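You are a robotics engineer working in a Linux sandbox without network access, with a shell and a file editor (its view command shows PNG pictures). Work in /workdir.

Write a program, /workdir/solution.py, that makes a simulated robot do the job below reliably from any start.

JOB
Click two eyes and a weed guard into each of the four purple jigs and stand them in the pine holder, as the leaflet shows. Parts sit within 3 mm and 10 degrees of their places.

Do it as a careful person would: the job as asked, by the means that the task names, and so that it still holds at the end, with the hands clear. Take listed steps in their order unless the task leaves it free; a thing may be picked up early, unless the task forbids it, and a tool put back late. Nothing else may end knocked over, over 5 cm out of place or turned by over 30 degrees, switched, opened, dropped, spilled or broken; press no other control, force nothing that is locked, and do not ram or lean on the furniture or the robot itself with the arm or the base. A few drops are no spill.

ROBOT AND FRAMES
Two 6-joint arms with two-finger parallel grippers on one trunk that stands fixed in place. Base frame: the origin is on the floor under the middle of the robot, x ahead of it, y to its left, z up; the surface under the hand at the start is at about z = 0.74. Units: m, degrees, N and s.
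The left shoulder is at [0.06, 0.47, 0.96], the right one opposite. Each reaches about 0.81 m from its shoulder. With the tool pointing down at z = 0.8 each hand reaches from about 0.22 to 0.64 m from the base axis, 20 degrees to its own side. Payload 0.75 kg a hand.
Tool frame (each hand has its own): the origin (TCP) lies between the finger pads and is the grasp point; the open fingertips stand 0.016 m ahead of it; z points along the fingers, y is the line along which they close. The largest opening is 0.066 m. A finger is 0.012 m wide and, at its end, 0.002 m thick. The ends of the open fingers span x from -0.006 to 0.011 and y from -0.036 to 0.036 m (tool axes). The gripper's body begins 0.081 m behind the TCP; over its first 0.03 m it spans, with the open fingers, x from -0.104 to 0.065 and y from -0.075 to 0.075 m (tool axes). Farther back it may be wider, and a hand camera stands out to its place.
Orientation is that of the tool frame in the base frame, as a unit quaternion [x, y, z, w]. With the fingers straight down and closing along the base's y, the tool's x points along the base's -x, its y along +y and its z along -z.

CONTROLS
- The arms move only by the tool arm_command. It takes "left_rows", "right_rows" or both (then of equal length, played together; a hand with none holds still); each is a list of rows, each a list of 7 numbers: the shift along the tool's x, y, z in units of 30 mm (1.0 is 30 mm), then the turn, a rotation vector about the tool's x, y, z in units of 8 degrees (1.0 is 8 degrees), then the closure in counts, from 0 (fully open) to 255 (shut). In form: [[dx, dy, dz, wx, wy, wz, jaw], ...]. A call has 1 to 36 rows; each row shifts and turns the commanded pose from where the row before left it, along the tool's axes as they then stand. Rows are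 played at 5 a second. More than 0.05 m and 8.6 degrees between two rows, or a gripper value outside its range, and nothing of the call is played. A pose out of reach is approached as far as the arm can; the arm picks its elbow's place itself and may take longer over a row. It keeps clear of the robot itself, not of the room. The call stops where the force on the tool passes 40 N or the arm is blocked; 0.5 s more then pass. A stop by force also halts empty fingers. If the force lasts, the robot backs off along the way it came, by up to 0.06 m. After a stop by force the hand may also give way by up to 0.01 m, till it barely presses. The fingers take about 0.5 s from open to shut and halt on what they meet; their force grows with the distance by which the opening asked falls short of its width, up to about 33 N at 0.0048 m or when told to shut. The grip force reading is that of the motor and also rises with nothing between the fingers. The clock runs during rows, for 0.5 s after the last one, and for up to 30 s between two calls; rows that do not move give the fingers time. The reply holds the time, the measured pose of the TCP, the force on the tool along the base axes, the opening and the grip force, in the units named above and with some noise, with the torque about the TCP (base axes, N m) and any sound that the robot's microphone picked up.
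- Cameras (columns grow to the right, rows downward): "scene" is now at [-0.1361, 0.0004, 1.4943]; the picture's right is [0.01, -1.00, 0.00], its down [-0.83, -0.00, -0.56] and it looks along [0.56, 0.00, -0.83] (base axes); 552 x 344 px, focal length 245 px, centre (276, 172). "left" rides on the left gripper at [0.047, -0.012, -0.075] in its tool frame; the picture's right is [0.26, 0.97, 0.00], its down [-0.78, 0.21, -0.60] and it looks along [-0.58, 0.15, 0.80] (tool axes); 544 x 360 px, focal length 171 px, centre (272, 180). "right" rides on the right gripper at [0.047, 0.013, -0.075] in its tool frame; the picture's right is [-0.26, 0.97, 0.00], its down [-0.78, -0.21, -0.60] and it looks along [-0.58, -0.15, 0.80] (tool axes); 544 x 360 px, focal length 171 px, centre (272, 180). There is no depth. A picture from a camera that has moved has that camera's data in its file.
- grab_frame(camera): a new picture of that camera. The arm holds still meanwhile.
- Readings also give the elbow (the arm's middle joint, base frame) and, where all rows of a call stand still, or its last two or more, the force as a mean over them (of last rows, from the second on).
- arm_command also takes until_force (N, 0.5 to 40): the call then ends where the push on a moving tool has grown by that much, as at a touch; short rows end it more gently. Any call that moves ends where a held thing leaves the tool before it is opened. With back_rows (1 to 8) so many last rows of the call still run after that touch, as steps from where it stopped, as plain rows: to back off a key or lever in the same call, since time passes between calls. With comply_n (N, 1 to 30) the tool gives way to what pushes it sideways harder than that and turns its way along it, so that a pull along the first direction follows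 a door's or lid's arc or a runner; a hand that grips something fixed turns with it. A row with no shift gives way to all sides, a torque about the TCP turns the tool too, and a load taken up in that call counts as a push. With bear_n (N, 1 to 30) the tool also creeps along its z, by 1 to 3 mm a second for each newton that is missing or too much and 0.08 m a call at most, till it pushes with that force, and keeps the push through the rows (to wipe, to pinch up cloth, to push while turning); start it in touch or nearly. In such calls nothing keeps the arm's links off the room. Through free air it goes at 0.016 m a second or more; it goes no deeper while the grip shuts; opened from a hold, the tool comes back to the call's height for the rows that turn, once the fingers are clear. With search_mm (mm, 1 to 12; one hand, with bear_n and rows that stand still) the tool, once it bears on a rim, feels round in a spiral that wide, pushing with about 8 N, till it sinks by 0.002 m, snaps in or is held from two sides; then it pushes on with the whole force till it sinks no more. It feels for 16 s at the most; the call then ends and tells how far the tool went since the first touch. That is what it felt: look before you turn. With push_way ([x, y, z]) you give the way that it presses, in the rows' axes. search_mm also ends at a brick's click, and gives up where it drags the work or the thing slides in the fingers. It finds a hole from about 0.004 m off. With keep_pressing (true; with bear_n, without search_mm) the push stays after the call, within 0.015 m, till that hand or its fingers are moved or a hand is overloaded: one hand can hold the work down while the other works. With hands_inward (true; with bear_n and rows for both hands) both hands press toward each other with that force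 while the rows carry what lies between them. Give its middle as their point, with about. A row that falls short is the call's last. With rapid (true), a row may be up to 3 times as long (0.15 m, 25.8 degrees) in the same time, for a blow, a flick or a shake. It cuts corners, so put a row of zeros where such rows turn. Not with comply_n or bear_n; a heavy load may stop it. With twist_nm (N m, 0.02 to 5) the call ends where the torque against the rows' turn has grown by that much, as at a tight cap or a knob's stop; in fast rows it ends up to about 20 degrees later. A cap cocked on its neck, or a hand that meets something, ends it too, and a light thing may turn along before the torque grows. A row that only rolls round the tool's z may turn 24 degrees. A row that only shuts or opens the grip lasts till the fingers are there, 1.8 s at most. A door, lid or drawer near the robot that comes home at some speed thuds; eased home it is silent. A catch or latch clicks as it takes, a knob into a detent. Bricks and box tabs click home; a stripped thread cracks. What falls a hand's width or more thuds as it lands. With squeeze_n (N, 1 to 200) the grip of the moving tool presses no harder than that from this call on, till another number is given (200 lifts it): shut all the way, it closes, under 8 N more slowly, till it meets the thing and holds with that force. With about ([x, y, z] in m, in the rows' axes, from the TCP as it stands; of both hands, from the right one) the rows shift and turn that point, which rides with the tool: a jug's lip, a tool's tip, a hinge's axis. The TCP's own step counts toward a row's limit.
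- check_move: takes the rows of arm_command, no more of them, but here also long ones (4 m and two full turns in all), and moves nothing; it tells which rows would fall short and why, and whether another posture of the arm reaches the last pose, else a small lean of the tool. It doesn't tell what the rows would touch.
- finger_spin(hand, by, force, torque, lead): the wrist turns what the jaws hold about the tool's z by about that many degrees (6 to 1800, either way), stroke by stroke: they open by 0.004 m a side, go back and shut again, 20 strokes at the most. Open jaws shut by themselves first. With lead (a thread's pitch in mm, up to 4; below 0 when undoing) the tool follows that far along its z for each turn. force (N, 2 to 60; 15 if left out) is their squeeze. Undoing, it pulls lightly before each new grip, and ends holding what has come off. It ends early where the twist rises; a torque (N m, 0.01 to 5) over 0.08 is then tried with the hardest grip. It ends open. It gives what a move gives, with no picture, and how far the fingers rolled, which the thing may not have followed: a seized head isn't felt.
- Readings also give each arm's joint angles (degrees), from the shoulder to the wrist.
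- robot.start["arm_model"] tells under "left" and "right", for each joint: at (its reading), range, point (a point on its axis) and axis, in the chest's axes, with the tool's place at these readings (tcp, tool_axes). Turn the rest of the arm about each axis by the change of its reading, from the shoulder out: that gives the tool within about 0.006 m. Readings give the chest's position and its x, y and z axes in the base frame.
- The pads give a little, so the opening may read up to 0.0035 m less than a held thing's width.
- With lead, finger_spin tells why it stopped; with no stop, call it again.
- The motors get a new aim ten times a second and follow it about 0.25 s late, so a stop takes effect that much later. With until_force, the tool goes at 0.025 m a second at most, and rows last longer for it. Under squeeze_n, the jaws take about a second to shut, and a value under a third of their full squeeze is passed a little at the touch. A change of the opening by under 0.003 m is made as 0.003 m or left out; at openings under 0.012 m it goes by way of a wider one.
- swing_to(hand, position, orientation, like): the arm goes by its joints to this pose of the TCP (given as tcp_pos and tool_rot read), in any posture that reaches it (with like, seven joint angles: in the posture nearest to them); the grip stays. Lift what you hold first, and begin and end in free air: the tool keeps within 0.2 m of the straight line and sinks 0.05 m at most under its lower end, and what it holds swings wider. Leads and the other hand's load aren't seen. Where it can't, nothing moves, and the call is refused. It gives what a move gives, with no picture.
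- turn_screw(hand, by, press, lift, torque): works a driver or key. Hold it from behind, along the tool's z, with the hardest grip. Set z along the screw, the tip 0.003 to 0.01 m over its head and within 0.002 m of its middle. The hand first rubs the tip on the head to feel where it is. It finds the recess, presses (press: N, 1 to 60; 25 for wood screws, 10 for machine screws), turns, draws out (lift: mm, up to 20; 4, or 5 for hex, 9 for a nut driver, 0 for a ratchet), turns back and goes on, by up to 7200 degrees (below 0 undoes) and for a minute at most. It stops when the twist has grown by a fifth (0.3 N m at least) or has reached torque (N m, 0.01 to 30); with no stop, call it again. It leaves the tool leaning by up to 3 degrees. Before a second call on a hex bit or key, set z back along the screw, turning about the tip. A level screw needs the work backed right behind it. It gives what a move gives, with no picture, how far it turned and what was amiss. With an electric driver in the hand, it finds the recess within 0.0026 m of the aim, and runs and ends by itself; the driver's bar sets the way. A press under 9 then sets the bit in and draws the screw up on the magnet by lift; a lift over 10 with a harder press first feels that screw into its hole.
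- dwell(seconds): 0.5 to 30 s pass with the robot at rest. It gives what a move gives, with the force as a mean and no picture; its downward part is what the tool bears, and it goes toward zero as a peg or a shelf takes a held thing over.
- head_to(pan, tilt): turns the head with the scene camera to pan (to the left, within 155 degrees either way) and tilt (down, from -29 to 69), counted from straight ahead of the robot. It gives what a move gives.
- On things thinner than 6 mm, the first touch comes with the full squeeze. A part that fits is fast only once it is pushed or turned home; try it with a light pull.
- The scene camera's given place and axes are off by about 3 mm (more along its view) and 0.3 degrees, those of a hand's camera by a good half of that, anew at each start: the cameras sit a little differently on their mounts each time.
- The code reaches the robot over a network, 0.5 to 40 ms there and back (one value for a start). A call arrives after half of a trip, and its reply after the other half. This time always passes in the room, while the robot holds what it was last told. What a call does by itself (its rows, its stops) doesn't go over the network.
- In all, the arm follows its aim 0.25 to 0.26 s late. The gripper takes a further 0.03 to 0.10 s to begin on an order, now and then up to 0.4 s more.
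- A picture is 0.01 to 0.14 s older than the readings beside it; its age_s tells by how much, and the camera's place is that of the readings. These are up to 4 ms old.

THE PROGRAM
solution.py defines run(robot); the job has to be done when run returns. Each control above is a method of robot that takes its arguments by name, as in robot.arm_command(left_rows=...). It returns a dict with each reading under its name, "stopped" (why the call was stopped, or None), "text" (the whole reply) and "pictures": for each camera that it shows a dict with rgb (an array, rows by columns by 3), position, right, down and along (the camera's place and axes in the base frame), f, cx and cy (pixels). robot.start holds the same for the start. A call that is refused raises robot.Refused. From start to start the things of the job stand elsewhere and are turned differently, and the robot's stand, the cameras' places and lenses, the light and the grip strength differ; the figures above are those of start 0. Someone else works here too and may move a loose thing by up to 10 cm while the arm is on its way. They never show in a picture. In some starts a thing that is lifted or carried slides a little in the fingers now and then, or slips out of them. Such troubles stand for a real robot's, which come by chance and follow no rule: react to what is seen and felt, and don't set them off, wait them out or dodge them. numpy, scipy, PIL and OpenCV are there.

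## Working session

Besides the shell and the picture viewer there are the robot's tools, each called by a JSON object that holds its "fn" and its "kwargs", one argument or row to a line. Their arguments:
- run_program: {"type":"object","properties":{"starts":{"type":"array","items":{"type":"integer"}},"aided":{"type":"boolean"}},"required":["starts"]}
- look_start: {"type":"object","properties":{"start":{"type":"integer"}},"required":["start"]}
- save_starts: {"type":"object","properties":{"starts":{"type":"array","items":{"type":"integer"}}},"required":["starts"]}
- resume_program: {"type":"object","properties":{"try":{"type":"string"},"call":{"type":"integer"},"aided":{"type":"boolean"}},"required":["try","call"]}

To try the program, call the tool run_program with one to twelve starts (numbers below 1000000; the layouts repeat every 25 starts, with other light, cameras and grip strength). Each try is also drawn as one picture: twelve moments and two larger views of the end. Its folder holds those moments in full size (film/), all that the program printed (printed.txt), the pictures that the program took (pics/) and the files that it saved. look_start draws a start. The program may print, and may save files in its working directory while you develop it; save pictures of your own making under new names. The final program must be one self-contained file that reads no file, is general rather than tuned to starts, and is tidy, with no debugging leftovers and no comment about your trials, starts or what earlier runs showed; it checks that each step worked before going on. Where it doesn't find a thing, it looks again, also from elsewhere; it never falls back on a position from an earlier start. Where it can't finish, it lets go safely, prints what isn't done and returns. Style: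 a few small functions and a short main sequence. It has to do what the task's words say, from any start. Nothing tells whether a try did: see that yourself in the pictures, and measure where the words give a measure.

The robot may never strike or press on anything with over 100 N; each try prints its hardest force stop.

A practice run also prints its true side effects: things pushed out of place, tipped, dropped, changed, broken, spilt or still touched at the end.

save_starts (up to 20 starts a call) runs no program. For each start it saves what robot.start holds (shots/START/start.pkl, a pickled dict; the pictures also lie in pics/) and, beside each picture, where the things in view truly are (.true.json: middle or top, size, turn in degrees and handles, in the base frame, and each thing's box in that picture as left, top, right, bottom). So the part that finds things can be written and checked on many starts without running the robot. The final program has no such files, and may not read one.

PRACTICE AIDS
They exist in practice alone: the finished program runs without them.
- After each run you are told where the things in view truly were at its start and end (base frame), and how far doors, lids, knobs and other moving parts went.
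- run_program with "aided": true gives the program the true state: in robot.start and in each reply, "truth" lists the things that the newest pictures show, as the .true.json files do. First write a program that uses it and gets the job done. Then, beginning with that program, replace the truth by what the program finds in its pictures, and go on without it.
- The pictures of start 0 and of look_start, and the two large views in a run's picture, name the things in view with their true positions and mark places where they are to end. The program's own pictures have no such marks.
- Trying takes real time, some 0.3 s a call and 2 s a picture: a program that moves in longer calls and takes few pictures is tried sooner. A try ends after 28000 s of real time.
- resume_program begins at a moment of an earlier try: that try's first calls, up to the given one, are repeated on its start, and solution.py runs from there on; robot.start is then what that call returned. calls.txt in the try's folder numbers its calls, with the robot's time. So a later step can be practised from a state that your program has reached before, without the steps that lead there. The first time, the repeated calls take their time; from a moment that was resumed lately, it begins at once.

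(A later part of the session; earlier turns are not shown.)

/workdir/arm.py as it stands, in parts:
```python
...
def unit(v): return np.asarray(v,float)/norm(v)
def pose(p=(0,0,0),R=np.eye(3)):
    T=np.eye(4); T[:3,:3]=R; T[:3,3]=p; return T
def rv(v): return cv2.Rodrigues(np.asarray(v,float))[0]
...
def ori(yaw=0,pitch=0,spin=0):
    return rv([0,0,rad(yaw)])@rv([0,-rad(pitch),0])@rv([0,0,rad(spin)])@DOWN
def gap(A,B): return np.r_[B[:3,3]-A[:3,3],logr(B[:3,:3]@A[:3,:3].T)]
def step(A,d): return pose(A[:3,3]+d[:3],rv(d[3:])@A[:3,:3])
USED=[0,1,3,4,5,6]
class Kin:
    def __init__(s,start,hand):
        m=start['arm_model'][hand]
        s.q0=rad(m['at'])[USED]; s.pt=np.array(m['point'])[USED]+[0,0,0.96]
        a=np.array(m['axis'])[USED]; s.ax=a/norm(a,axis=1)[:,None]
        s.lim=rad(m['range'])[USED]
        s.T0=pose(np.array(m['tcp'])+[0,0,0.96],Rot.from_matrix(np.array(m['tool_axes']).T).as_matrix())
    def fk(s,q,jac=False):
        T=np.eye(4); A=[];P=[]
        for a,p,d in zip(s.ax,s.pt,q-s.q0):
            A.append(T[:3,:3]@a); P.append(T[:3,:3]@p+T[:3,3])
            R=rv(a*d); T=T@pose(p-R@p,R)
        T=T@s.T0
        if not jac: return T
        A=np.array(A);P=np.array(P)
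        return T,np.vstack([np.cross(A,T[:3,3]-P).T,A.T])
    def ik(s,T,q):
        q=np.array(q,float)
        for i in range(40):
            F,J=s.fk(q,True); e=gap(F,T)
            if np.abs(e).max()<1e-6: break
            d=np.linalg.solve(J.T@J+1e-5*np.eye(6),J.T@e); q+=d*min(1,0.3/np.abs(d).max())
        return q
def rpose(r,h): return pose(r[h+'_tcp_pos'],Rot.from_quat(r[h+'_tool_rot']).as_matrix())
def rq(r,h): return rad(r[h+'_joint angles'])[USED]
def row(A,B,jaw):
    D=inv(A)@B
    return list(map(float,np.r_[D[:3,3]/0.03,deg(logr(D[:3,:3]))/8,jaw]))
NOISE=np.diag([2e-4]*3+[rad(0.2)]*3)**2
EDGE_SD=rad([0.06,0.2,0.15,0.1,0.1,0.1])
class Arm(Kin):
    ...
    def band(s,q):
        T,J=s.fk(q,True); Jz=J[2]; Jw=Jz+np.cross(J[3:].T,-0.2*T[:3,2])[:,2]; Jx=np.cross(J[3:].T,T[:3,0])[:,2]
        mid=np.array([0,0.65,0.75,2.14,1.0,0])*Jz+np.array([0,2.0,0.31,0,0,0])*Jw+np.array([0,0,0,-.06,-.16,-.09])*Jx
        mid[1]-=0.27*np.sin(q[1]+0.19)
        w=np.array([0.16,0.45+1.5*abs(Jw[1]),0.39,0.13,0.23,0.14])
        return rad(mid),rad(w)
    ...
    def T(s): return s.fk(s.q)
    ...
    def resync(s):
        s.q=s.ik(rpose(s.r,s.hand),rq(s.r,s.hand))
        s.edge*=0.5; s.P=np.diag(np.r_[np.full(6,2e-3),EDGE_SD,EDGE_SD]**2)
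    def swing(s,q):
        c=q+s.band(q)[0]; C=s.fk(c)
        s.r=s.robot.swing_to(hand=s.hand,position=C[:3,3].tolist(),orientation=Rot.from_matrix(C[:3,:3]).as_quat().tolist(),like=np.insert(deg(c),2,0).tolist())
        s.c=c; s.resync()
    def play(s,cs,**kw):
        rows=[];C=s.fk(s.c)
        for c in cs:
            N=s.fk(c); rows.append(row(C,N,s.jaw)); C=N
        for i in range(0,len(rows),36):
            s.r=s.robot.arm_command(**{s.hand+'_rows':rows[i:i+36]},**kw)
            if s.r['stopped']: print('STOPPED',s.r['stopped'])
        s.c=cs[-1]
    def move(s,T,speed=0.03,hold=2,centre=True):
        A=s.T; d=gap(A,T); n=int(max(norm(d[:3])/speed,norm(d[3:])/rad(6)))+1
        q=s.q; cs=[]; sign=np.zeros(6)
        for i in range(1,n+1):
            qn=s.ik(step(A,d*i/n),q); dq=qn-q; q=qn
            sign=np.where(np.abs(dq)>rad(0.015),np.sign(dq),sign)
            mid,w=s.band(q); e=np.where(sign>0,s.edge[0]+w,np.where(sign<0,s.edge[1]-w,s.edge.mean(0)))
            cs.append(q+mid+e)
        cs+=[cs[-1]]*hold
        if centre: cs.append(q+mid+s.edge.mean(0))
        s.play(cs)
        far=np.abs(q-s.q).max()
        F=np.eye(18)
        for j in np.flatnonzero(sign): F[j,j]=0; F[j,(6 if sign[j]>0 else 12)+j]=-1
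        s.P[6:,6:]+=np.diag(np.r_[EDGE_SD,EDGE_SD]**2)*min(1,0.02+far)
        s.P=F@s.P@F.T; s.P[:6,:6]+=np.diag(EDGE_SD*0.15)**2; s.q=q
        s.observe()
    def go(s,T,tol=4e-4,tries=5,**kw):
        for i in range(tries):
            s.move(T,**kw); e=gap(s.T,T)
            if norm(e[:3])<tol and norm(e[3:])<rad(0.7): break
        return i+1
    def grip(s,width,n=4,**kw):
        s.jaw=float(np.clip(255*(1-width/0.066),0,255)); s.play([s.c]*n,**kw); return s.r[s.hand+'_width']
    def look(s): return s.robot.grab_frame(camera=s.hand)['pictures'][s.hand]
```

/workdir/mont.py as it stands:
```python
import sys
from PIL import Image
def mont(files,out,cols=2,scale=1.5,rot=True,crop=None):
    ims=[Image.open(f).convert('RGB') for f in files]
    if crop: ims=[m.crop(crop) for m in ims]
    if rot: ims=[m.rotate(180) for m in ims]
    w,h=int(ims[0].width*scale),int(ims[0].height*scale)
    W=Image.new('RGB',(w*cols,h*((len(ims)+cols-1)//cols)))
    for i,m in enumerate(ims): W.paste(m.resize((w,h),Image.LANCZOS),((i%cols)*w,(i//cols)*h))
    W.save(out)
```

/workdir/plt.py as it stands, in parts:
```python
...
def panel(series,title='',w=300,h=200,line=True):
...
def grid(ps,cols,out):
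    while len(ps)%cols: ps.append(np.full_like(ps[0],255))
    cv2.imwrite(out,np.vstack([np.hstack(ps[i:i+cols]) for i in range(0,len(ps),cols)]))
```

View /workdir/pics/a.png

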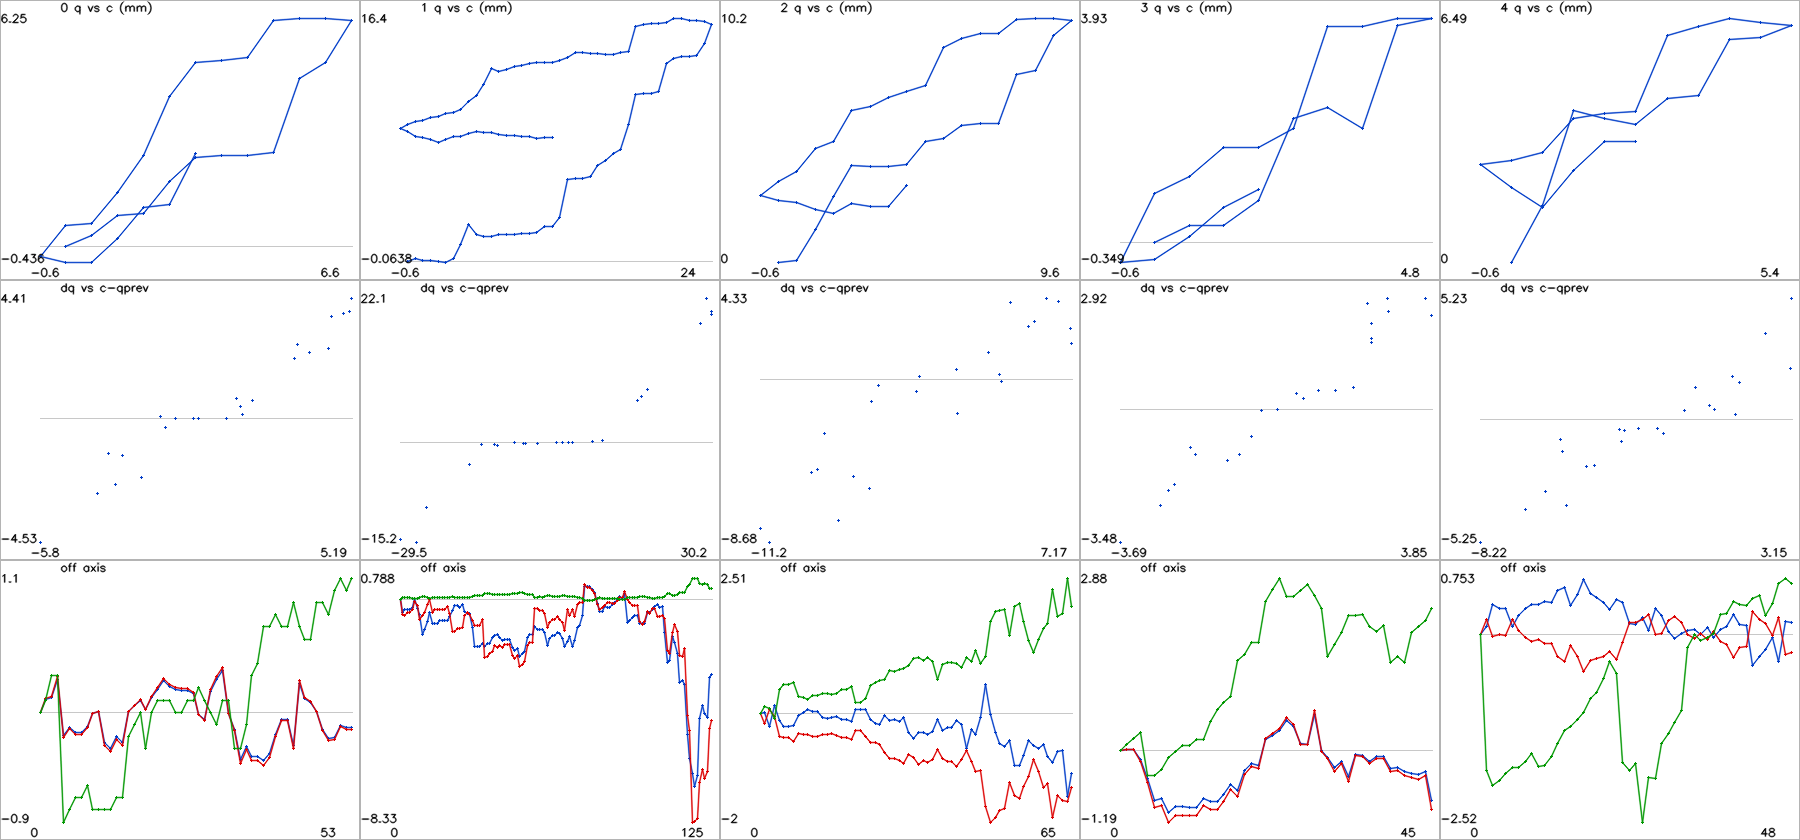

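```bash
cd /workdir; cat arm.py > solution.py; cat >> solution.py <<'E'
def run(robot):
    rng=np.random.default_rng(0); L,R=Arm(robot,'left'),Arm(robot,'right'); log=[]
    L.swing(L.ik(pose([0.35,0.45,0.97],ori()),L.q))
    a=R; T0=pose([0.46,-0.28,0.82],ori())
    a.swing(a.ik(step(T0,np.r_[0,0,.04,0,0,0]),a.q)); a.go(T0)
    for j,nrows in ((0,1),(4,1),(0,6)):
        q=a.ik(rpose(a.r,a.hand),a.q); mid,w=a.band(q); c0=q+mid; a.play([c0]*20)
        J=a.fk(q,True)[1]; e=np.eye(6)[j]; st=0.00025/norm(J[:3,j]); n=26
        c=c0.copy()
        for s in [1]*n+[-1]*n+[1]*n:
            a.play([c+s*st*e*(i+1)/nrows for i in range(nrows)]); c=a.c
            g=cv2.cvtColor(a.look()['rgb'],cv2.COLOR_RGB2GRAY)
            log.append(((j,nrows),g,c,rpose(a.r,a.hand),J,a.r['right_ft_force']))
    pickle.dump(log,open('log.pkl','wb'))
E
cat > an1.py <<'E'
from arm import *; from plt import *; import glob
log=pickle.load(open(sorted(glob.glob('runs/*/log.pkl'))[-1],'rb'))
ps=[[],[],[]]
for key in dict.fromkeys(l[0] for l in log):
    j=key[0];L=[l for l in log if l[0]==key]; J=L[0][4][:3,j]; k=norm(J)*1000
    p=np.array([l[3][:3,3] for l in L]); p=(p-p[0])*1000; q=p@unit(J); c=np.array([l[2][j]-L[0][2][j] for l in L])*k
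    g0=L[0][1]; m=np.zeros_like(g0); m[40:130,220:330]=255;p0=cv2.goodFeaturesToTrack(g0,25,0.05,6,mask=m)
    px=np.array([np.median((cv2.calcOpticalFlowPyrLK(g0,l[1],p0,None,winSize=(11,11))[0]-p0)[:,0],0) for l in L])
    u=np.linalg.svd(px-px.mean(0))[2]; a=px@u[0]; a*=np.polyfit(a,q,1)[0]; n=np.arange(len(L))
    ps[0].append(panel([(n,c),(n,q),(n,a),(n,px@u[1]/2)],f'{key} cmd, read, cam, cam off',600,330))
    ps[1].append(panel([(n,[np.dot(l[5],unit(J)) for l in L]),(n,c-a)],'force, c-q',600,250))
cv2.imwrite('pics/a.png',np.vstack([np.hstack(p) for p in ps[:2]]))
E
```

```text
(no output)
```

{"fn": "run_program", "kwargs": {
  "starts": [0]
}}

```text
start 0: the program ran to its end; ended at 284 s after 478 calls; force stops 0; side effects: none; picture: runs/012_start0/film.png
truly, at the start (base frame, m): pine jig holder middle [0.471, -0.002, 0.756], turned -11.0 degrees; musky jig middle [0.408, 0.306, 0.764], turned -68.0 degrees; musky jig middle [0.45, 0.317, 0.764], turned -73.0 degrees; musky jig middle [0.495, 0.339, 0.764], turned -66.0 degrees; musky jig middle [0.537, 0.349, 0.764], turned -71.0 degrees; stem eye middle [0.425, -0.233, 0.763], turned -78.0 degrees; stem eye middle [0.479, -0.221, 0.763], turned -78.0 degrees; stem eye middle [0.434, -0.272, 0.763], turned -78.0 degrees; stem eye middle [0.488, -0.26, 0.763], turned -78.0 degrees; long weed guard middle [0.556, -0.244, 0.785], turned -78.0 degrees; stem eye middle [0.442, -0.311, 0.763], turned -78.0 degrees; stem eye middle [0.496, -0.3, 0.763], turned -78.0 degrees; long weed guard middle [0.565, -0.287, 0.785], turned -78.0 degrees; stem eye middle [0.451, -0.35, 0.763], turned -78.0 degrees; stem eye middle [0.505, -0.339, 0.763], turned -78.0 degrees; long weed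 guard middle [0.574, -0.33, 0.785], turned -78.0 degrees
truly, at the end (base frame, m): pine jig holder middle [0.471, -0.002, 0.756], turned -11.0 degrees; musky jig middle [0.408, 0.306, 0.764], turned -68.0 degrees; musky jig middle [0.45, 0.317, 0.764], turned -73.0 degrees; musky jig middle [0.495, 0.339, 0.764], turned -66.0 degrees; musky jig middle [0.537, 0.349, 0.764], turned -71.0 degrees; stem eye middle [0.425, -0.233, 0.763], turned -78.0 degrees; stem eye middle [0.434, -0.272, 0.763], turned -78.0 degrees; stem eye middle [0.488, -0.26, 0.763], turned -78.0 degrees; long weed guard middle [0.556, -0.244, 0.785], turned -78.0 degrees; stem eye middle [0.442, -0.311, 0.763], turned -78.0 degrees; stem eye middle [0.496, -0.3, 0.763], turned -78.0 degrees; long weed guard middle [0.565, -0.287, 0.785], turned -78.0 degrees; stem eye middle [0.451, -0.35, 0.763], turned -78.0 degrees; stem eye middle [0.505, -0.339, 0.763], turned -78.0 degrees; long weed guard middle [0.574, -0.33, 0.785], turned -78.0 degrees; eye and guard board middle [0.502, -0.278, 0.752], turned -78.0 degrees
```

```bash
cd /workdir; python3 an1.py; df -h . | tail -1; du -sh runs
```

```text
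/dev/vda        252G  1.6G   80G   2% /
185M	runs
```

View /workdir/pics/a.png

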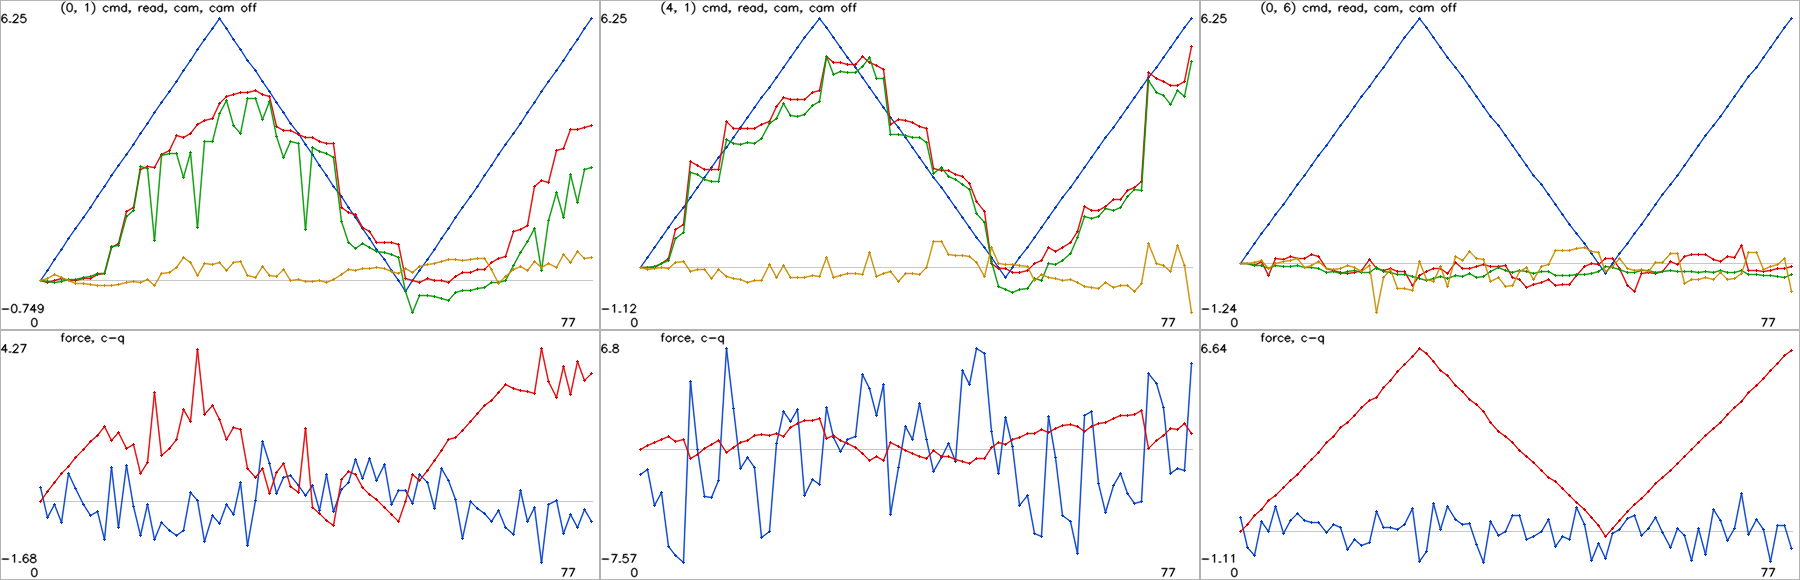

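```bash
cd /workdir; cat > an2.py <<'E'
from arm import *; from plt import *
am,log=pickle.load(open('runs/008_start0/log.pkl','rb'));K=Kin({'arm_model':am},'right');ps=[]
for J in dict.fromkeys(l['j'] for l in log):
    L=[l['r'] for l in log if l['j']==J]
    tau=np.array([K.fk(rq(r,'right'),True)[1].T@np.r_[r['right_ft_force'],r['right_moment']] for r in L]);n=np.arange(len(L))
    print(J,np.std([r['right_ft_force'] for r in L],0).round(2),np.std([r['right_moment'] for r in L],0).round(3),np.std([r.get('right_mean force',[0]*3) for r in L],0).round(2),tau.std(0).round(2))
    ps.append(panel([(n,[r.get('right_mean force',r['right_ft_force'])[j] for r in L]) for j in range(3)],J))
grid(ps,6,'pics/a.png')
E
python3 an2.py
```

```text
dwell [0.5  0.79 0.71] [0.04  0.021 0.029] [0.46 0.67 0.32] [0.23 0.37 0.38 0.07 0.14 0.02]
zero [0.5  0.51 0.53] [0.037 0.022 0.018] [0.26 0.23 0.3 ] [0.27 0.25 0.18 0.08 0.08 0.03]
alt0.01 [0.36 0.43 0.57] [0.023 0.021 0.019] [0.18 0.22 0.36] [0.18 0.31 0.27 0.05 0.12 0.02]
alt0.1 [0.56 1.2  0.87] [0.065 0.049 0.036] [0. 0. 0.] [0.37 0.39 0.29 0.09 0.11 0.03]
alt0.5 [0.72 1.24 0.79] [0.096 0.072 0.044] [0. 0. 0.] [0.37 0.38 0.44 0.09 0.14 0.03]
hold [0.41 1.18 0.74] [0.105 0.066 0.031] [0.35 1.04 0.85] [0.27 0.29 0.3  0.06 0.08 0.03]
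slow [1.09 1.85 0.97] [0.131 0.071 0.054] [0. 0. 0.] [0.33 0.4  0.54 0.08 0.09 0.04]
until [1.09 1.54 0.75] [0.099 0.052 0.054] [0. 0. 0.] [0.42 0.3  0.37 0.1  0.07 0.04]
big [1.11 1.3  2.71] [0.222 0.128 0.045] [0. 0. 0.] [0.32 1.2  1.03 0.09 0.32 0.03]
bighold [1.52 1.86 2.95] [0.221 0.13  0.031] [1.26 1.95 2.78] [0.37 1.3  1.04 0.1  0.34 0.02]
swing [0.35 0.37 0.43] [0.027 0.02  0.013] [0. 0. 0.] [0.2  0.21 0.17 0.06 0.07 0.01]
```

View /workdir/pics/a.png

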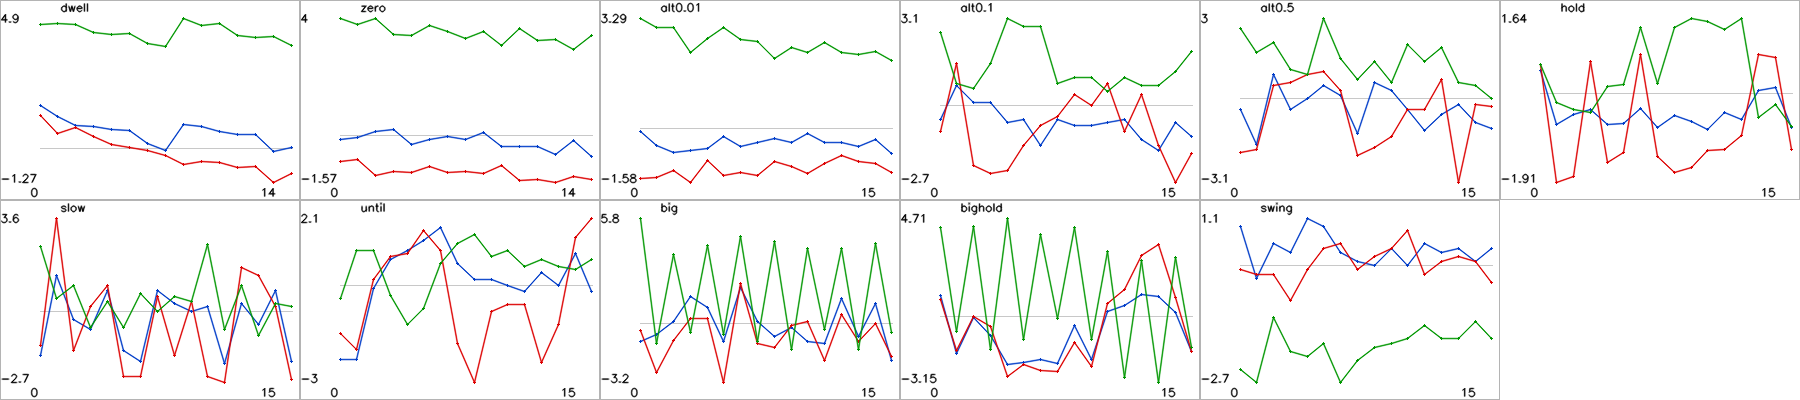

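```bash
cd /workdir; cat arm.py > solution.py; cat >> solution.py <<'E'
def run(robot):
    rng=np.random.default_rng(0); L,R=Arm(robot,'left'),Arm(robot,'right'); log=[]
    L.swing(L.ik(pose([0.35,0.45,0.97],ori()),L.q))
    a=R; T0=pose([0.46,-0.28,0.82],ori())
    a.swing(a.ik(step(T0,np.r_[0,0,.04,0,0,0]),a.q)); a.go(T0)
    def sw(c):
        C=a.fk(c); a.c=c
        a.r=robot.swing_to(hand=a.hand,position=C[:3,3].tolist(),orientation=Rot.from_matrix(C[:3,:3]).as_quat().tolist())
    t=time.time()
    for j,mode,n,st in ((0,'sw',22,0.25),(4,'sw',22,0.25),(2,'sw',22,0.5),(1,'sw',22,1.2),(0,'rows',6,1)):
        q=a.ik(rpose(a.r,a.hand),a.q); mid,w=a.band(q); c0=q+mid; sw(c0); robot.dwell(seconds=3)
        J=a.fk(q,True)[1]; e=np.eye(6)[j]; st=st/1000/norm(J[:3,j])
        c=c0.copy()
        for s in [1]*n+[-1]*(n*3//2)+[1]*(n//2):
            if mode=='sw': sw(c+s*st*e)
            else: a.play([c+s*st*e*(i+1)/12 for i in range(12)])
            c=a.c
            log.append(((j,mode),0,c,rpose(a.r,a.hand),J,a.r['right_ft_force']))
        print(time.time()-t,a.r['time'])
    pickle.dump(log,open('log.pkl','wb'))
E
cat > an1.py <<'E'
from arm import *; from plt import *; import glob
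log=pickle.load(open(sorted(glob.glob('runs/*/log.pkl'))[-1],'rb'))
ps=[[],[],[]]
for key in dict.fromkeys(l[0] for l in log):
    j=key[0];L=[l for l in log if l[0]==key]; J=L[0][4][:3,j]; k=norm(J)*1000
    p=np.array([l[3][:3,3] for l in L]); p=(p-p[0])*1000; q=p@unit(J); c=np.array([l[2][j]-L[0][2][j] for l in L])*k
    n=np.arange(len(L));off=p-np.outer(q,unit(J))
    ps[0].append(panel([(n,c),(n,q)]+[(n,off[:,i]) for i in range(3)],f'{key} cmd, read, off',370,300))
    ps[1].append(panel([(n,[np.dot(l[5],unit(J)) for l in L]),(n,c-q)],'force, c-q',370,200))
cv2.imwrite('pics/a.png',np.vstack([np.hstack(p) for p in ps[:2]]))
E
```

```text
(no output)
```

{"fn": "run_program", "kwargs": {
  "starts": [0]
}}

```text
start 0: the program ran to its end; ended at 280 s after 299 calls; force stops 0; side effects: none; picture: runs/013_start0/film.png
truly, at the start (base frame, m): pine jig holder middle [0.471, -0.002, 0.756], turned -11.0 degrees; musky jig middle [0.408, 0.306, 0.764], turned -68.0 degrees; musky jig middle [0.45, 0.317, 0.764], turned -73.0 degrees; musky jig middle [0.495, 0.339, 0.764], turned -66.0 degrees; musky jig middle [0.537, 0.349, 0.764], turned -71.0 degrees; stem eye middle [0.425, -0.233, 0.763], turned -78.0 degrees; stem eye middle [0.479, -0.221, 0.763], turned -78.0 degrees; stem eye middle [0.434, -0.272, 0.763], turned -78.0 degrees; stem eye middle [0.488, -0.26, 0.763], turned -78.0 degrees; long weed guard middle [0.556, -0.244, 0.785], turned -78.0 degrees; stem eye middle [0.442, -0.311, 0.763], turned -78.0 degrees; stem eye middle [0.496, -0.3, 0.763], turned -78.0 degrees; long weed guard middle [0.565, -0.287, 0.785], turned -78.0 degrees; stem eye middle [0.451, -0.35, 0.763], turned -78.0 degrees; stem eye middle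 [0.505, -0.339, 0.763], turned -78.0 degrees; long weed guard middle [0.574, -0.33, 0.785], turned -78.0 degrees
truly, at the end (base frame, m): pine jig holder middle [0.471, -0.002, 0.756], turned -11.0 degrees; musky jig middle [0.408, 0.306, 0.764], turned -68.0 degrees; musky jig middle [0.45, 0.317, 0.764], turned -73.0 degrees; musky jig middle [0.495, 0.339, 0.764], turned -66.0 degrees; musky jig middle [0.537, 0.349, 0.764], turned -71.0 degrees; stem eye middle [0.425, -0.233, 0.763], turned -78.0 degrees; stem eye middle [0.479, -0.221, 0.763], turned -78.0 degrees; stem eye middle [0.434, -0.272, 0.763], turned -78.0 degrees; stem eye middle [0.488, -0.26, 0.763], turned -78.0 degrees; long weed guard middle [0.556, -0.244, 0.785], turned -78.0 degrees; stem eye middle [0.442, -0.311, 0.763], turned -78.0 degrees; stem eye middle [0.496, -0.3, 0.763], turned -78.0 degrees; long weed guard middle [0.565, -0.287, 0.785], turned -78.0 degrees; stem eye middle [0.451, -0.35, 0.763], turned -78.0 degrees; stem eye middle [0.505, -0.339, 0.763], turned -78.0 degrees; long weed guard middle [0.574, -0.33, 0.785], turned -78.0 degrees
36.57762575149536 63.3
74.21145272254944 116.4
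111.42352390289307 169.5
147.5197720527649 222.6
182.61353135108948 279.8
```

```bash
cd /workdir; python3 an1.py
```

```text
(no output)
```

View /workdir/pics/a.png

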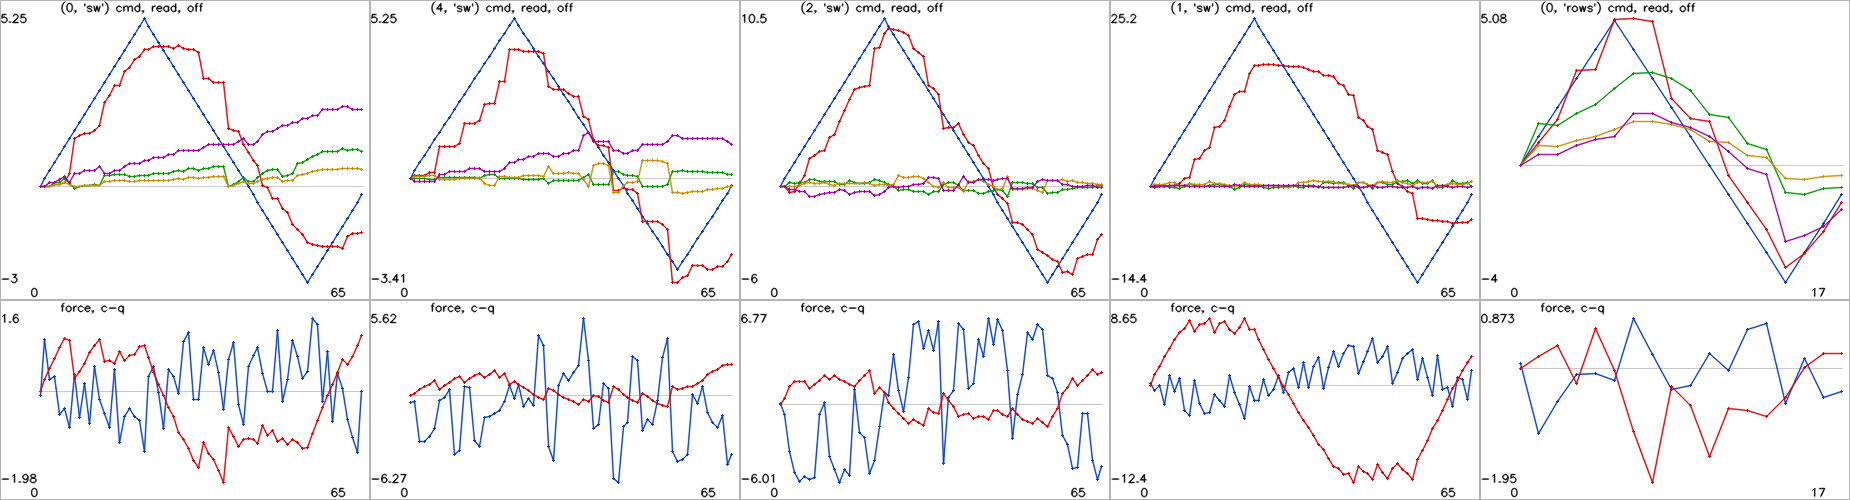

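```bash
cd /workdir; python3 - <<'E'
s=open('arm.py').read()
s=s.replace('''def rpose(r,h)''','''    def postures(s,T):
        w=T[:3,3]-0.2*T[:3,2]-s.pt[1]; out=[]
        for q3,q4 in ((0,1),(0,-1),(1.5,1),(-1.5,1)):
            q=s.ik(T,[np.arctan2(w[1],w[0])*s.ax[0][2],0.4,1.6,q3,q4,0])
            if np.abs(gap(s.fk(q),T)).max()<1e-4: break
        else: return []
        for v in (q,q*[1,1,1,1,-1,1]+[0,0,0,np.pi,0,np.pi]):
            v=(v+np.pi)%(2*np.pi)-np.pi
            if np.all(v>s.lim[:,0]+0.05) and np.all(v<s.lim[:,1]-0.05): out.append(v)
        return out
def rpose(r,h)''')
s=s.replace('''    def play(s''','''    def fly(s,T):
        qs=sorted(s.postures(T),key=lambda q:np.abs(q-s.q).sum())
        for q in qs:
            try: s.swing(q); return True
            except s.robot.Refused as e: print('refused',deg(q).round(),e)
        print('no way',T[:3,3]); return False
    def play(s''')
s=s.replace("s.edge*=0.5;","s.edge*=0.0;").replace("EDGE_SD*0.15)**2","rad([.08,.1,.1,.15,.15,.15]))**2").replace("rad([0.06,0.2,0.15,0.1,0.1,0.1])","rad([0.03,0.2,0.1,0.05,0.05,0.05])").replace("def go(s,T,tol=4e-4,tries=5","def go(s,T,tol=1e-3,tries=4")
s+='''
def ray(pic,uv): return unit(pic['along']+pic['right']*(uv[0]-pic['cx'])/pic['f']+pic['down']*(uv[1]-pic['cy'])/pic['f'])
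def on_plane(pic,uv,z):
    r=ray(pic,uv); return pic['position']+r*(z-pic['position'][2])/r[2]
def purple(pic):
    f=cv2.GaussianBlur(pic['rgb'].astype(np.float32),(0,0),0.8)+8
    return (np.log(f[...,2]/f[...,1])>0.3)&(f[...,0]>f[...,1])
'''
open('arm.py','w').write(s)
E
cat arm.py > solution.py; cat >> solution.py <<'E'
def run(robot):
    L,R=Arm(robot,'left'),Arm(robot,'right'); log=[]
    def snap(a,tag):
        p=a.look(); log.append((tag,p,rpose(L.r,'left'),rpose(R.r,'right'))); return p
    R.fly(pose([0.35,-0.45,0.97],ori()))
    for p,o in (([0.43,0.03,0.85],ori(-11,15)),([0.44,0.0,0.80],ori(-11,20)),([0.44,0.0,0.795],ori(-101,25)),([0.44,0.0,0.795],ori(-55,15,-135))):
        T=pose(p,o); L.fly(step(T,np.r_[0,0,.06,0,0,0])); L.go(T); snap(L,'holder'); L.move(step(T,np.r_[0,0,.06,0,0,0]))
    g=np.array([0.408,0.306,0.764])+0.034*np.array([-np.cos(rad(-68)),-np.sin(rad(-68)),0])
    L.fly(pose(g+[0,0,.08],ori(-68))); L.grip(0.04)
    for h in (0.05,0.035,0.03):
        L.go(pose(g+[0,0,h],ori(-68))); pic=snap(L,'jig')
        n,lab,st,cen=cv2.connectedComponentsWithStats(cv2.morphologyEx(purple(pic).astype(np.uint8),cv2.MORPH_OPEN,np.ones((15,15))))
        P=[on_plane(pic,c,0.764) for c in cen[1:]]; g=min(P,key=lambda p:norm(p-g)); print(g)
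    L.go(pose(g+[0,0,0.012],ori(-68))); snap(L,'down'); print(L.r['left_ft_force'])
    pickle.dump(log,open('log.pkl','wb'))
E
cat >> mont.py <<'E'
import pickle,glob,numpy as np
def last(): return sorted(glob.glob('runs/*'))[-1]
def show(ims,out='pics/a.png',cols=2,scale=1.5,crop=None,rot=True):
    ims=[Image.fromarray(m) for m in ims]
    if crop: ims=[m.crop(crop) for m in ims]
    if rot: ims=[m.rotate(180) for m in ims]
    w,h=int(ims[0].width*scale),int(ims[0].height*scale)
    W=Image.new('RGB',(w*cols,h*((len(ims)+cols-1)//cols)))
    for i,m in enumerate(ims): W.paste(m.resize((w,h),Image.BICUBIC),((i%cols)*w,(i//cols)*h))
    W.save(out)
E
```

```text
(no output)
```

{"fn": "run_program", "kwargs": {
  "starts": [0]
}}

```text
start 0: the program crashed; ended at 29 s after 23 calls; force stops 0; side effects: none; picture: runs/014_start0/film.png
truly, at the start (base frame, m): pine jig holder middle [0.471, -0.002, 0.756], turned -11.0 degrees; musky jig middle [0.408, 0.306, 0.764], turned -68.0 degrees; musky jig middle [0.45, 0.317, 0.764], turned -73.0 degrees; musky jig middle [0.495, 0.339, 0.764], turned -66.0 degrees; musky jig middle [0.537, 0.349, 0.764], turned -71.0 degrees; stem eye middle [0.425, -0.233, 0.763], turned -78.0 degrees; stem eye middle [0.479, -0.221, 0.763], turned -78.0 degrees; stem eye middle [0.434, -0.272, 0.763], turned -78.0 degrees; stem eye middle [0.488, -0.26, 0.763], turned -78.0 degrees; long weed guard middle [0.556, -0.244, 0.785], turned -78.0 degrees; stem eye middle [0.442, -0.311, 0.763], turned -78.0 degrees; stem eye middle [0.496, -0.3, 0.763], turned -78.0 degrees; long weed guard middle [0.565, -0.287, 0.785], turned -78.0 degrees; stem eye middle [0.451, -0.35, 0.763], turned -78.0 degrees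; stem eye middle [0.505, -0.339, 0.763], turned -78.0 degrees; long weed guard middle [0.574, -0.33, 0.785], turned -78.0 degrees
truly, at the end (base frame, m): pine jig holder middle [0.471, -0.002, 0.756], turned -11.0 degrees; musky jig middle [0.408, 0.306, 0.764], turned -68.0 degrees; musky jig middle [0.45, 0.317, 0.764], turned -73.0 degrees; musky jig middle [0.495, 0.339, 0.764], turned -66.0 degrees; stem eye middle [0.425, -0.233, 0.763], turned -78.0 degrees; stem eye middle [0.479, -0.221, 0.763], turned -78.0 degrees; stem eye middle [0.434, -0.272, 0.763], turned -78.0 degrees; long weed guard middle [0.574, -0.33, 0.785], turned -78.0 degrees; eye and guard board middle [0.502, -0.278, 0.752], turned -78.0 degrees; jig leaflet middle [0.758, 0.078, 0.873], turned -90.0 degrees; jig board middle [0.464, 0.328, 0.747], turned -70.0 degrees; towel tray middle [0.485, -0.707, 0.751], turned -90.0 degrees
Traceback (most recent call last):
  File "solution.py", line 131, in run
    T=pose(p,o); L.fly(step(T,np.r_[0,0,.06,0,0,0])); L.go(T); snap(L,'holder'); L.move(step(T,np.r_[0,0,.06,0,0,0]))
                                                      ~~~~^^^
  File "solution.py", line 112, in go
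    s.move(T,**kw); e=gap(s.T,T)
    ~~~~~~^^^^^^^^
  File "solution.py", line 103, in move
    s.play(cs)
    ~~~~~~^^^^
  File "solution.py", line 90, in play
    s.r=s.robot.arm_command(**{s.hand+'_rows':rows[i:i+36]},**kw)
        ~~~~~~~~~~~~~~~~~~~^^^^^^^^^^^^^^^^^^^^^^^^^^^^^^^^^^^^^^
Refused: row 1 steps farther than a row can; nothing moved
```

```bash
cd /workdir; python3 -c "
from mont import *
log=pickle.load(open(last()+'/log.pkl','rb'))
show([l[1]['rgb'] for l in log[:4]+log[6:8]],crop=(100,0,444,260),cols=3,scale=1.9)"
```

```text
Traceback (most recent call last):
  File "<string>", line 3, in <module>
    log=pickle.load(open(last()+'/log.pkl','rb'))
                    ~~~~^^^^^^^^^^^^^^^^^^^^^^^^
FileNotFoundError: [Errno 2] No such file or directory: 'runs/014_start0/log.pkl'
```

View /workdir/pics/a.png

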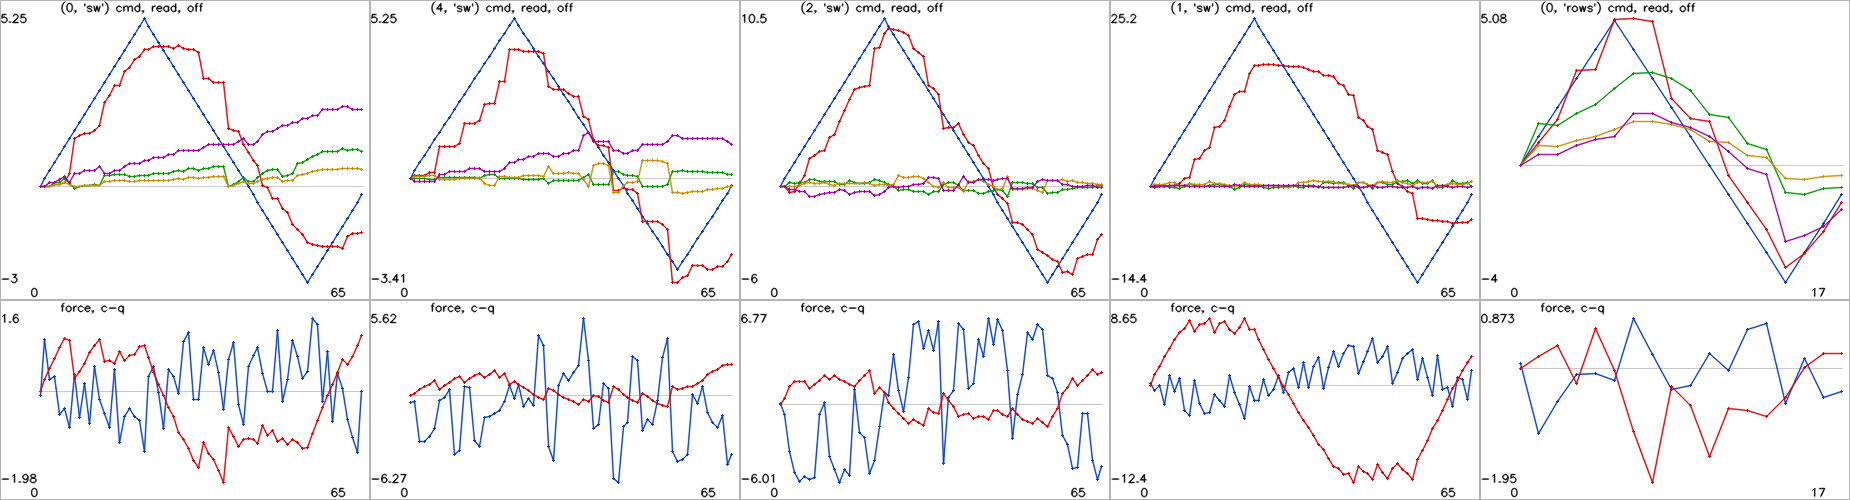

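```bash
cd /workdir; python3 - <<'E'
for f in ('arm.py','solution.py'):
    s=open(f).read()
    s=s.replace("N=s.fk(c); rows.append(row(C,N,s.jaw)); C=N","N=s.fk(c); d=gap(C,N); n=int(max(norm(d[:3])/0.045,norm(d[3:])/rad(8)))+1\n            rows+=[row(step(C,d*i/n),step(C,d*(i+1)/n),s.jaw) for i in range(n)]; C=N")
    s=s.replace("s.c=c; s.resync()","s.c=c; s.resync()\n        if np.abs(s.q-q).max()>0.1: print('swing off',deg(q).round(),deg(s.q).round(),s.r['stopped']); s.c=s.ik(C,s.q)")
    open(f,'w').write(s)
E
```

```text
(no output)
```

{"fn": "run_program", "kwargs": {
  "starts": [0]
}}

```text
start 0: the program ran to its end; ended at 61 s after 50 calls; force stops 0; side effects: none; picture: runs/015_start0/film.png
truly, at the start (base frame, m): pine jig holder middle [0.471, -0.002, 0.756], turned -11.0 degrees; musky jig middle [0.408, 0.306, 0.764], turned -68.0 degrees; musky jig middle [0.45, 0.317, 0.764], turned -73.0 degrees; musky jig middle [0.495, 0.339, 0.764], turned -66.0 degrees; musky jig middle [0.537, 0.349, 0.764], turned -71.0 degrees; stem eye middle [0.425, -0.233, 0.763], turned -78.0 degrees; stem eye middle [0.479, -0.221, 0.763], turned -78.0 degrees; stem eye middle [0.434, -0.272, 0.763], turned -78.0 degrees; stem eye middle [0.488, -0.26, 0.763], turned -78.0 degrees; long weed guard middle [0.556, -0.244, 0.785], turned -78.0 degrees; stem eye middle [0.442, -0.311, 0.763], turned -78.0 degrees; stem eye middle [0.496, -0.3, 0.763], turned -78.0 degrees; long weed guard middle [0.565, -0.287, 0.785], turned -78.0 degrees; stem eye middle [0.451, -0.35, 0.763], turned -78.0 degrees; stem eye middle [0.505, -0.339, 0.763], turned -78.0 degrees; long weed guard middle [0.574, -0.33, 0.785], turned -78.0 degrees
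truly, at the end (base frame, m): pine jig holder middle [0.471, -0.002, 0.756], turned -11.0 degrees; musky jig middle [0.408, 0.306, 0.764], turned -68.0 degrees; musky jig middle [0.45, 0.317, 0.764], turned -73.0 degrees; musky jig middle [0.495, 0.339, 0.764], turned -66.0 degrees; musky jig middle [0.537, 0.349, 0.764], turned -71.0 degrees; stem eye middle [0.425, -0.233, 0.763], turned -78.0 degrees; stem eye middle [0.434, -0.272, 0.763], turned -78.0 degrees; jig board middle [0.464, 0.328, 0.747], turned -70.0 degrees; eye and guard board middle [0.502, -0.278, 0.752], turned -78.0 degrees; towel tray middle [0.485, -0.707, 0.751], turned -90.0 degrees; jig leaflet middle [0.758, 0.078, 0.873], turned -90.0 degrees
[0.38520043 0.33373572 0.764     ]
[0.38465542 0.33610834 0.764     ]
[0.38449509 0.33695435 0.764     ]
[0.6, -0.6, -1.5]
```

```bash
cd /workdir; python3 -c "
from mont import *
log=pickle.load(open(last()+'/log.pkl','rb'))
show([l[1]['rgb'] for l in log[:4]+log[6:8]],crop=(100,0,444,260),cols=3,scale=1.9)"
```

```text
(no output)
```

View /workdir/pics/a.png

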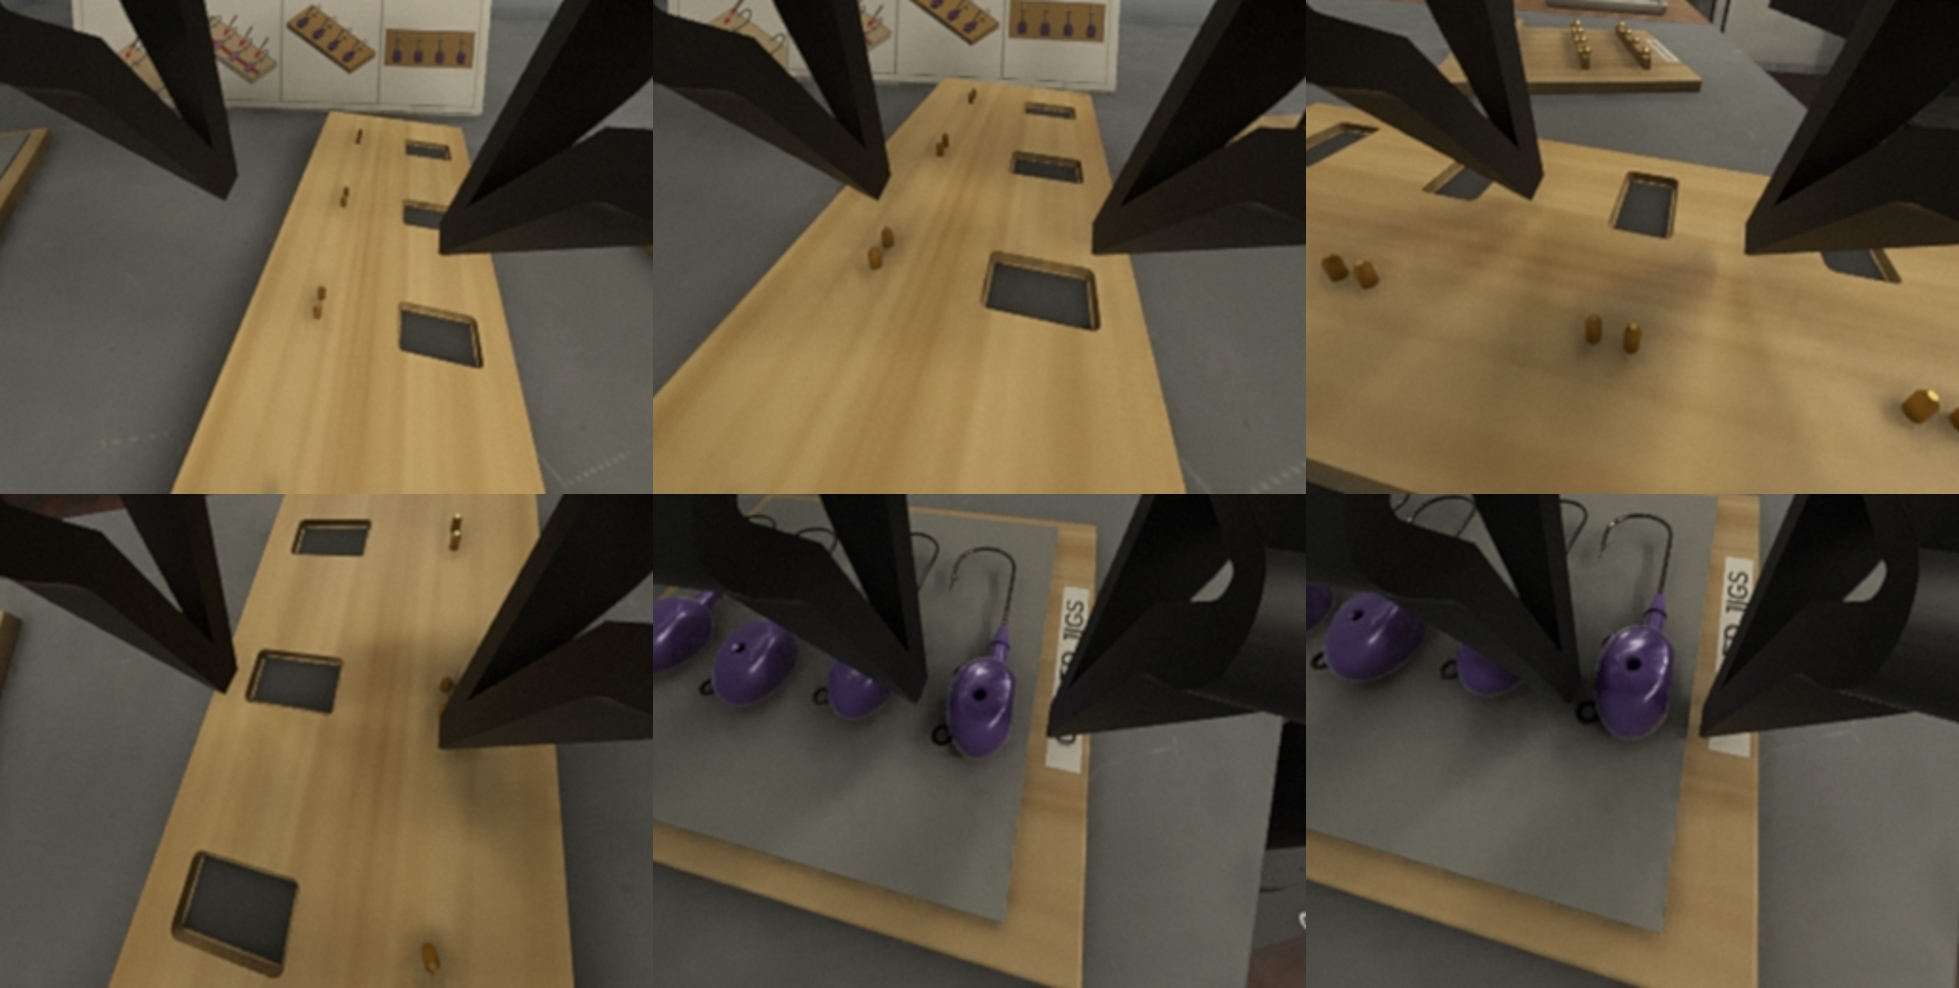

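```bash
cd /workdir; python3 - <<'E'
import pickle
am=pickle.load(open('shots/0/start.pkl','rb'))['arm_model']
s=open('arm.py').read()
s=s.replace("class Kin:","AM="+repr(am)+"\nclass Kin:").replace("m=start['arm_model'][hand]","m=start.get('arm_model',AM)[hand]")
s+='''
def frame(z,x):
    z=unit(z); x=unit(x-np.dot(x,z)*z); return np.array([x,np.cross(z,x),z]).T
def hold(a):
    a.resync(); w=a.r[a.hand+'_width']; a.jaw=255 if a.r[a.hand+'_grip_force']>5 else 255*max(0,1-w/0.066); a.swing(a.q)
'''
open('arm.py','w').write(s)
E
cat arm.py > solution.py; cat >> solution.py <<'E'
def run(robot):
    print(robot.start.keys()); robot.start=robot.dwell(seconds=0.5)
    L,R=Arm(robot,'left'),Arm(robot,'right'); log=[]
    def snap(a,tag):
        p=a.look(); log.append((tag,p,rpose(L.r,'left'),rpose(R.r,'right'))); pickle.dump(log,open('log.pkl','wb')); return p
    hold(L); hold(R)
    print(L.grip(0),L.r['left_grip_force']); snap(L,'grip')
    L.move(step(L.T,np.r_[0,0,.1,0,0,0])); snap(L,'up')
    M=np.array([0.36,0.0,0.97])
    TL=pose(M,frame([0.3,-1,0],np.array([0,0,-1.]))); L.fly(TL); L.go(TL); snap(L,'meet'); print(deg(L.q))
    TL=L.T; head=TL@[0,0,0.012,1]
    X,Y,Z=TL[:3,:3].T
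    # camera looks along d at the head, from 75 mm; the head lies on the camera's side of the fingers
    for d,up in ((-Z,-X),(-Z,X),(-Z+0.8*Y,-X),(-Z-0.8*Y,-X),(-Z*0.2-Y,-X),(-Z*0.2+Y,-X),(-Z+X,-X),(-Z-X,Y)):
        Rr=frame(d,-up)@rv([0,rad(27),0])
        T=pose(head[:3]-Rr@[-0.012,0,0.04],Rr)
        if R.fly(step(T,np.r_[-unit(d)*0.07,0,0,0])):
            R.go(T,tries=2); snap(R,'view'); print(deg(R.q).round()); R.move(step(T,np.r_[-unit(d)*0.07,0,0,0]))
    robot.grab_frame(camera='scene')
E
```

```text
(no output)
```

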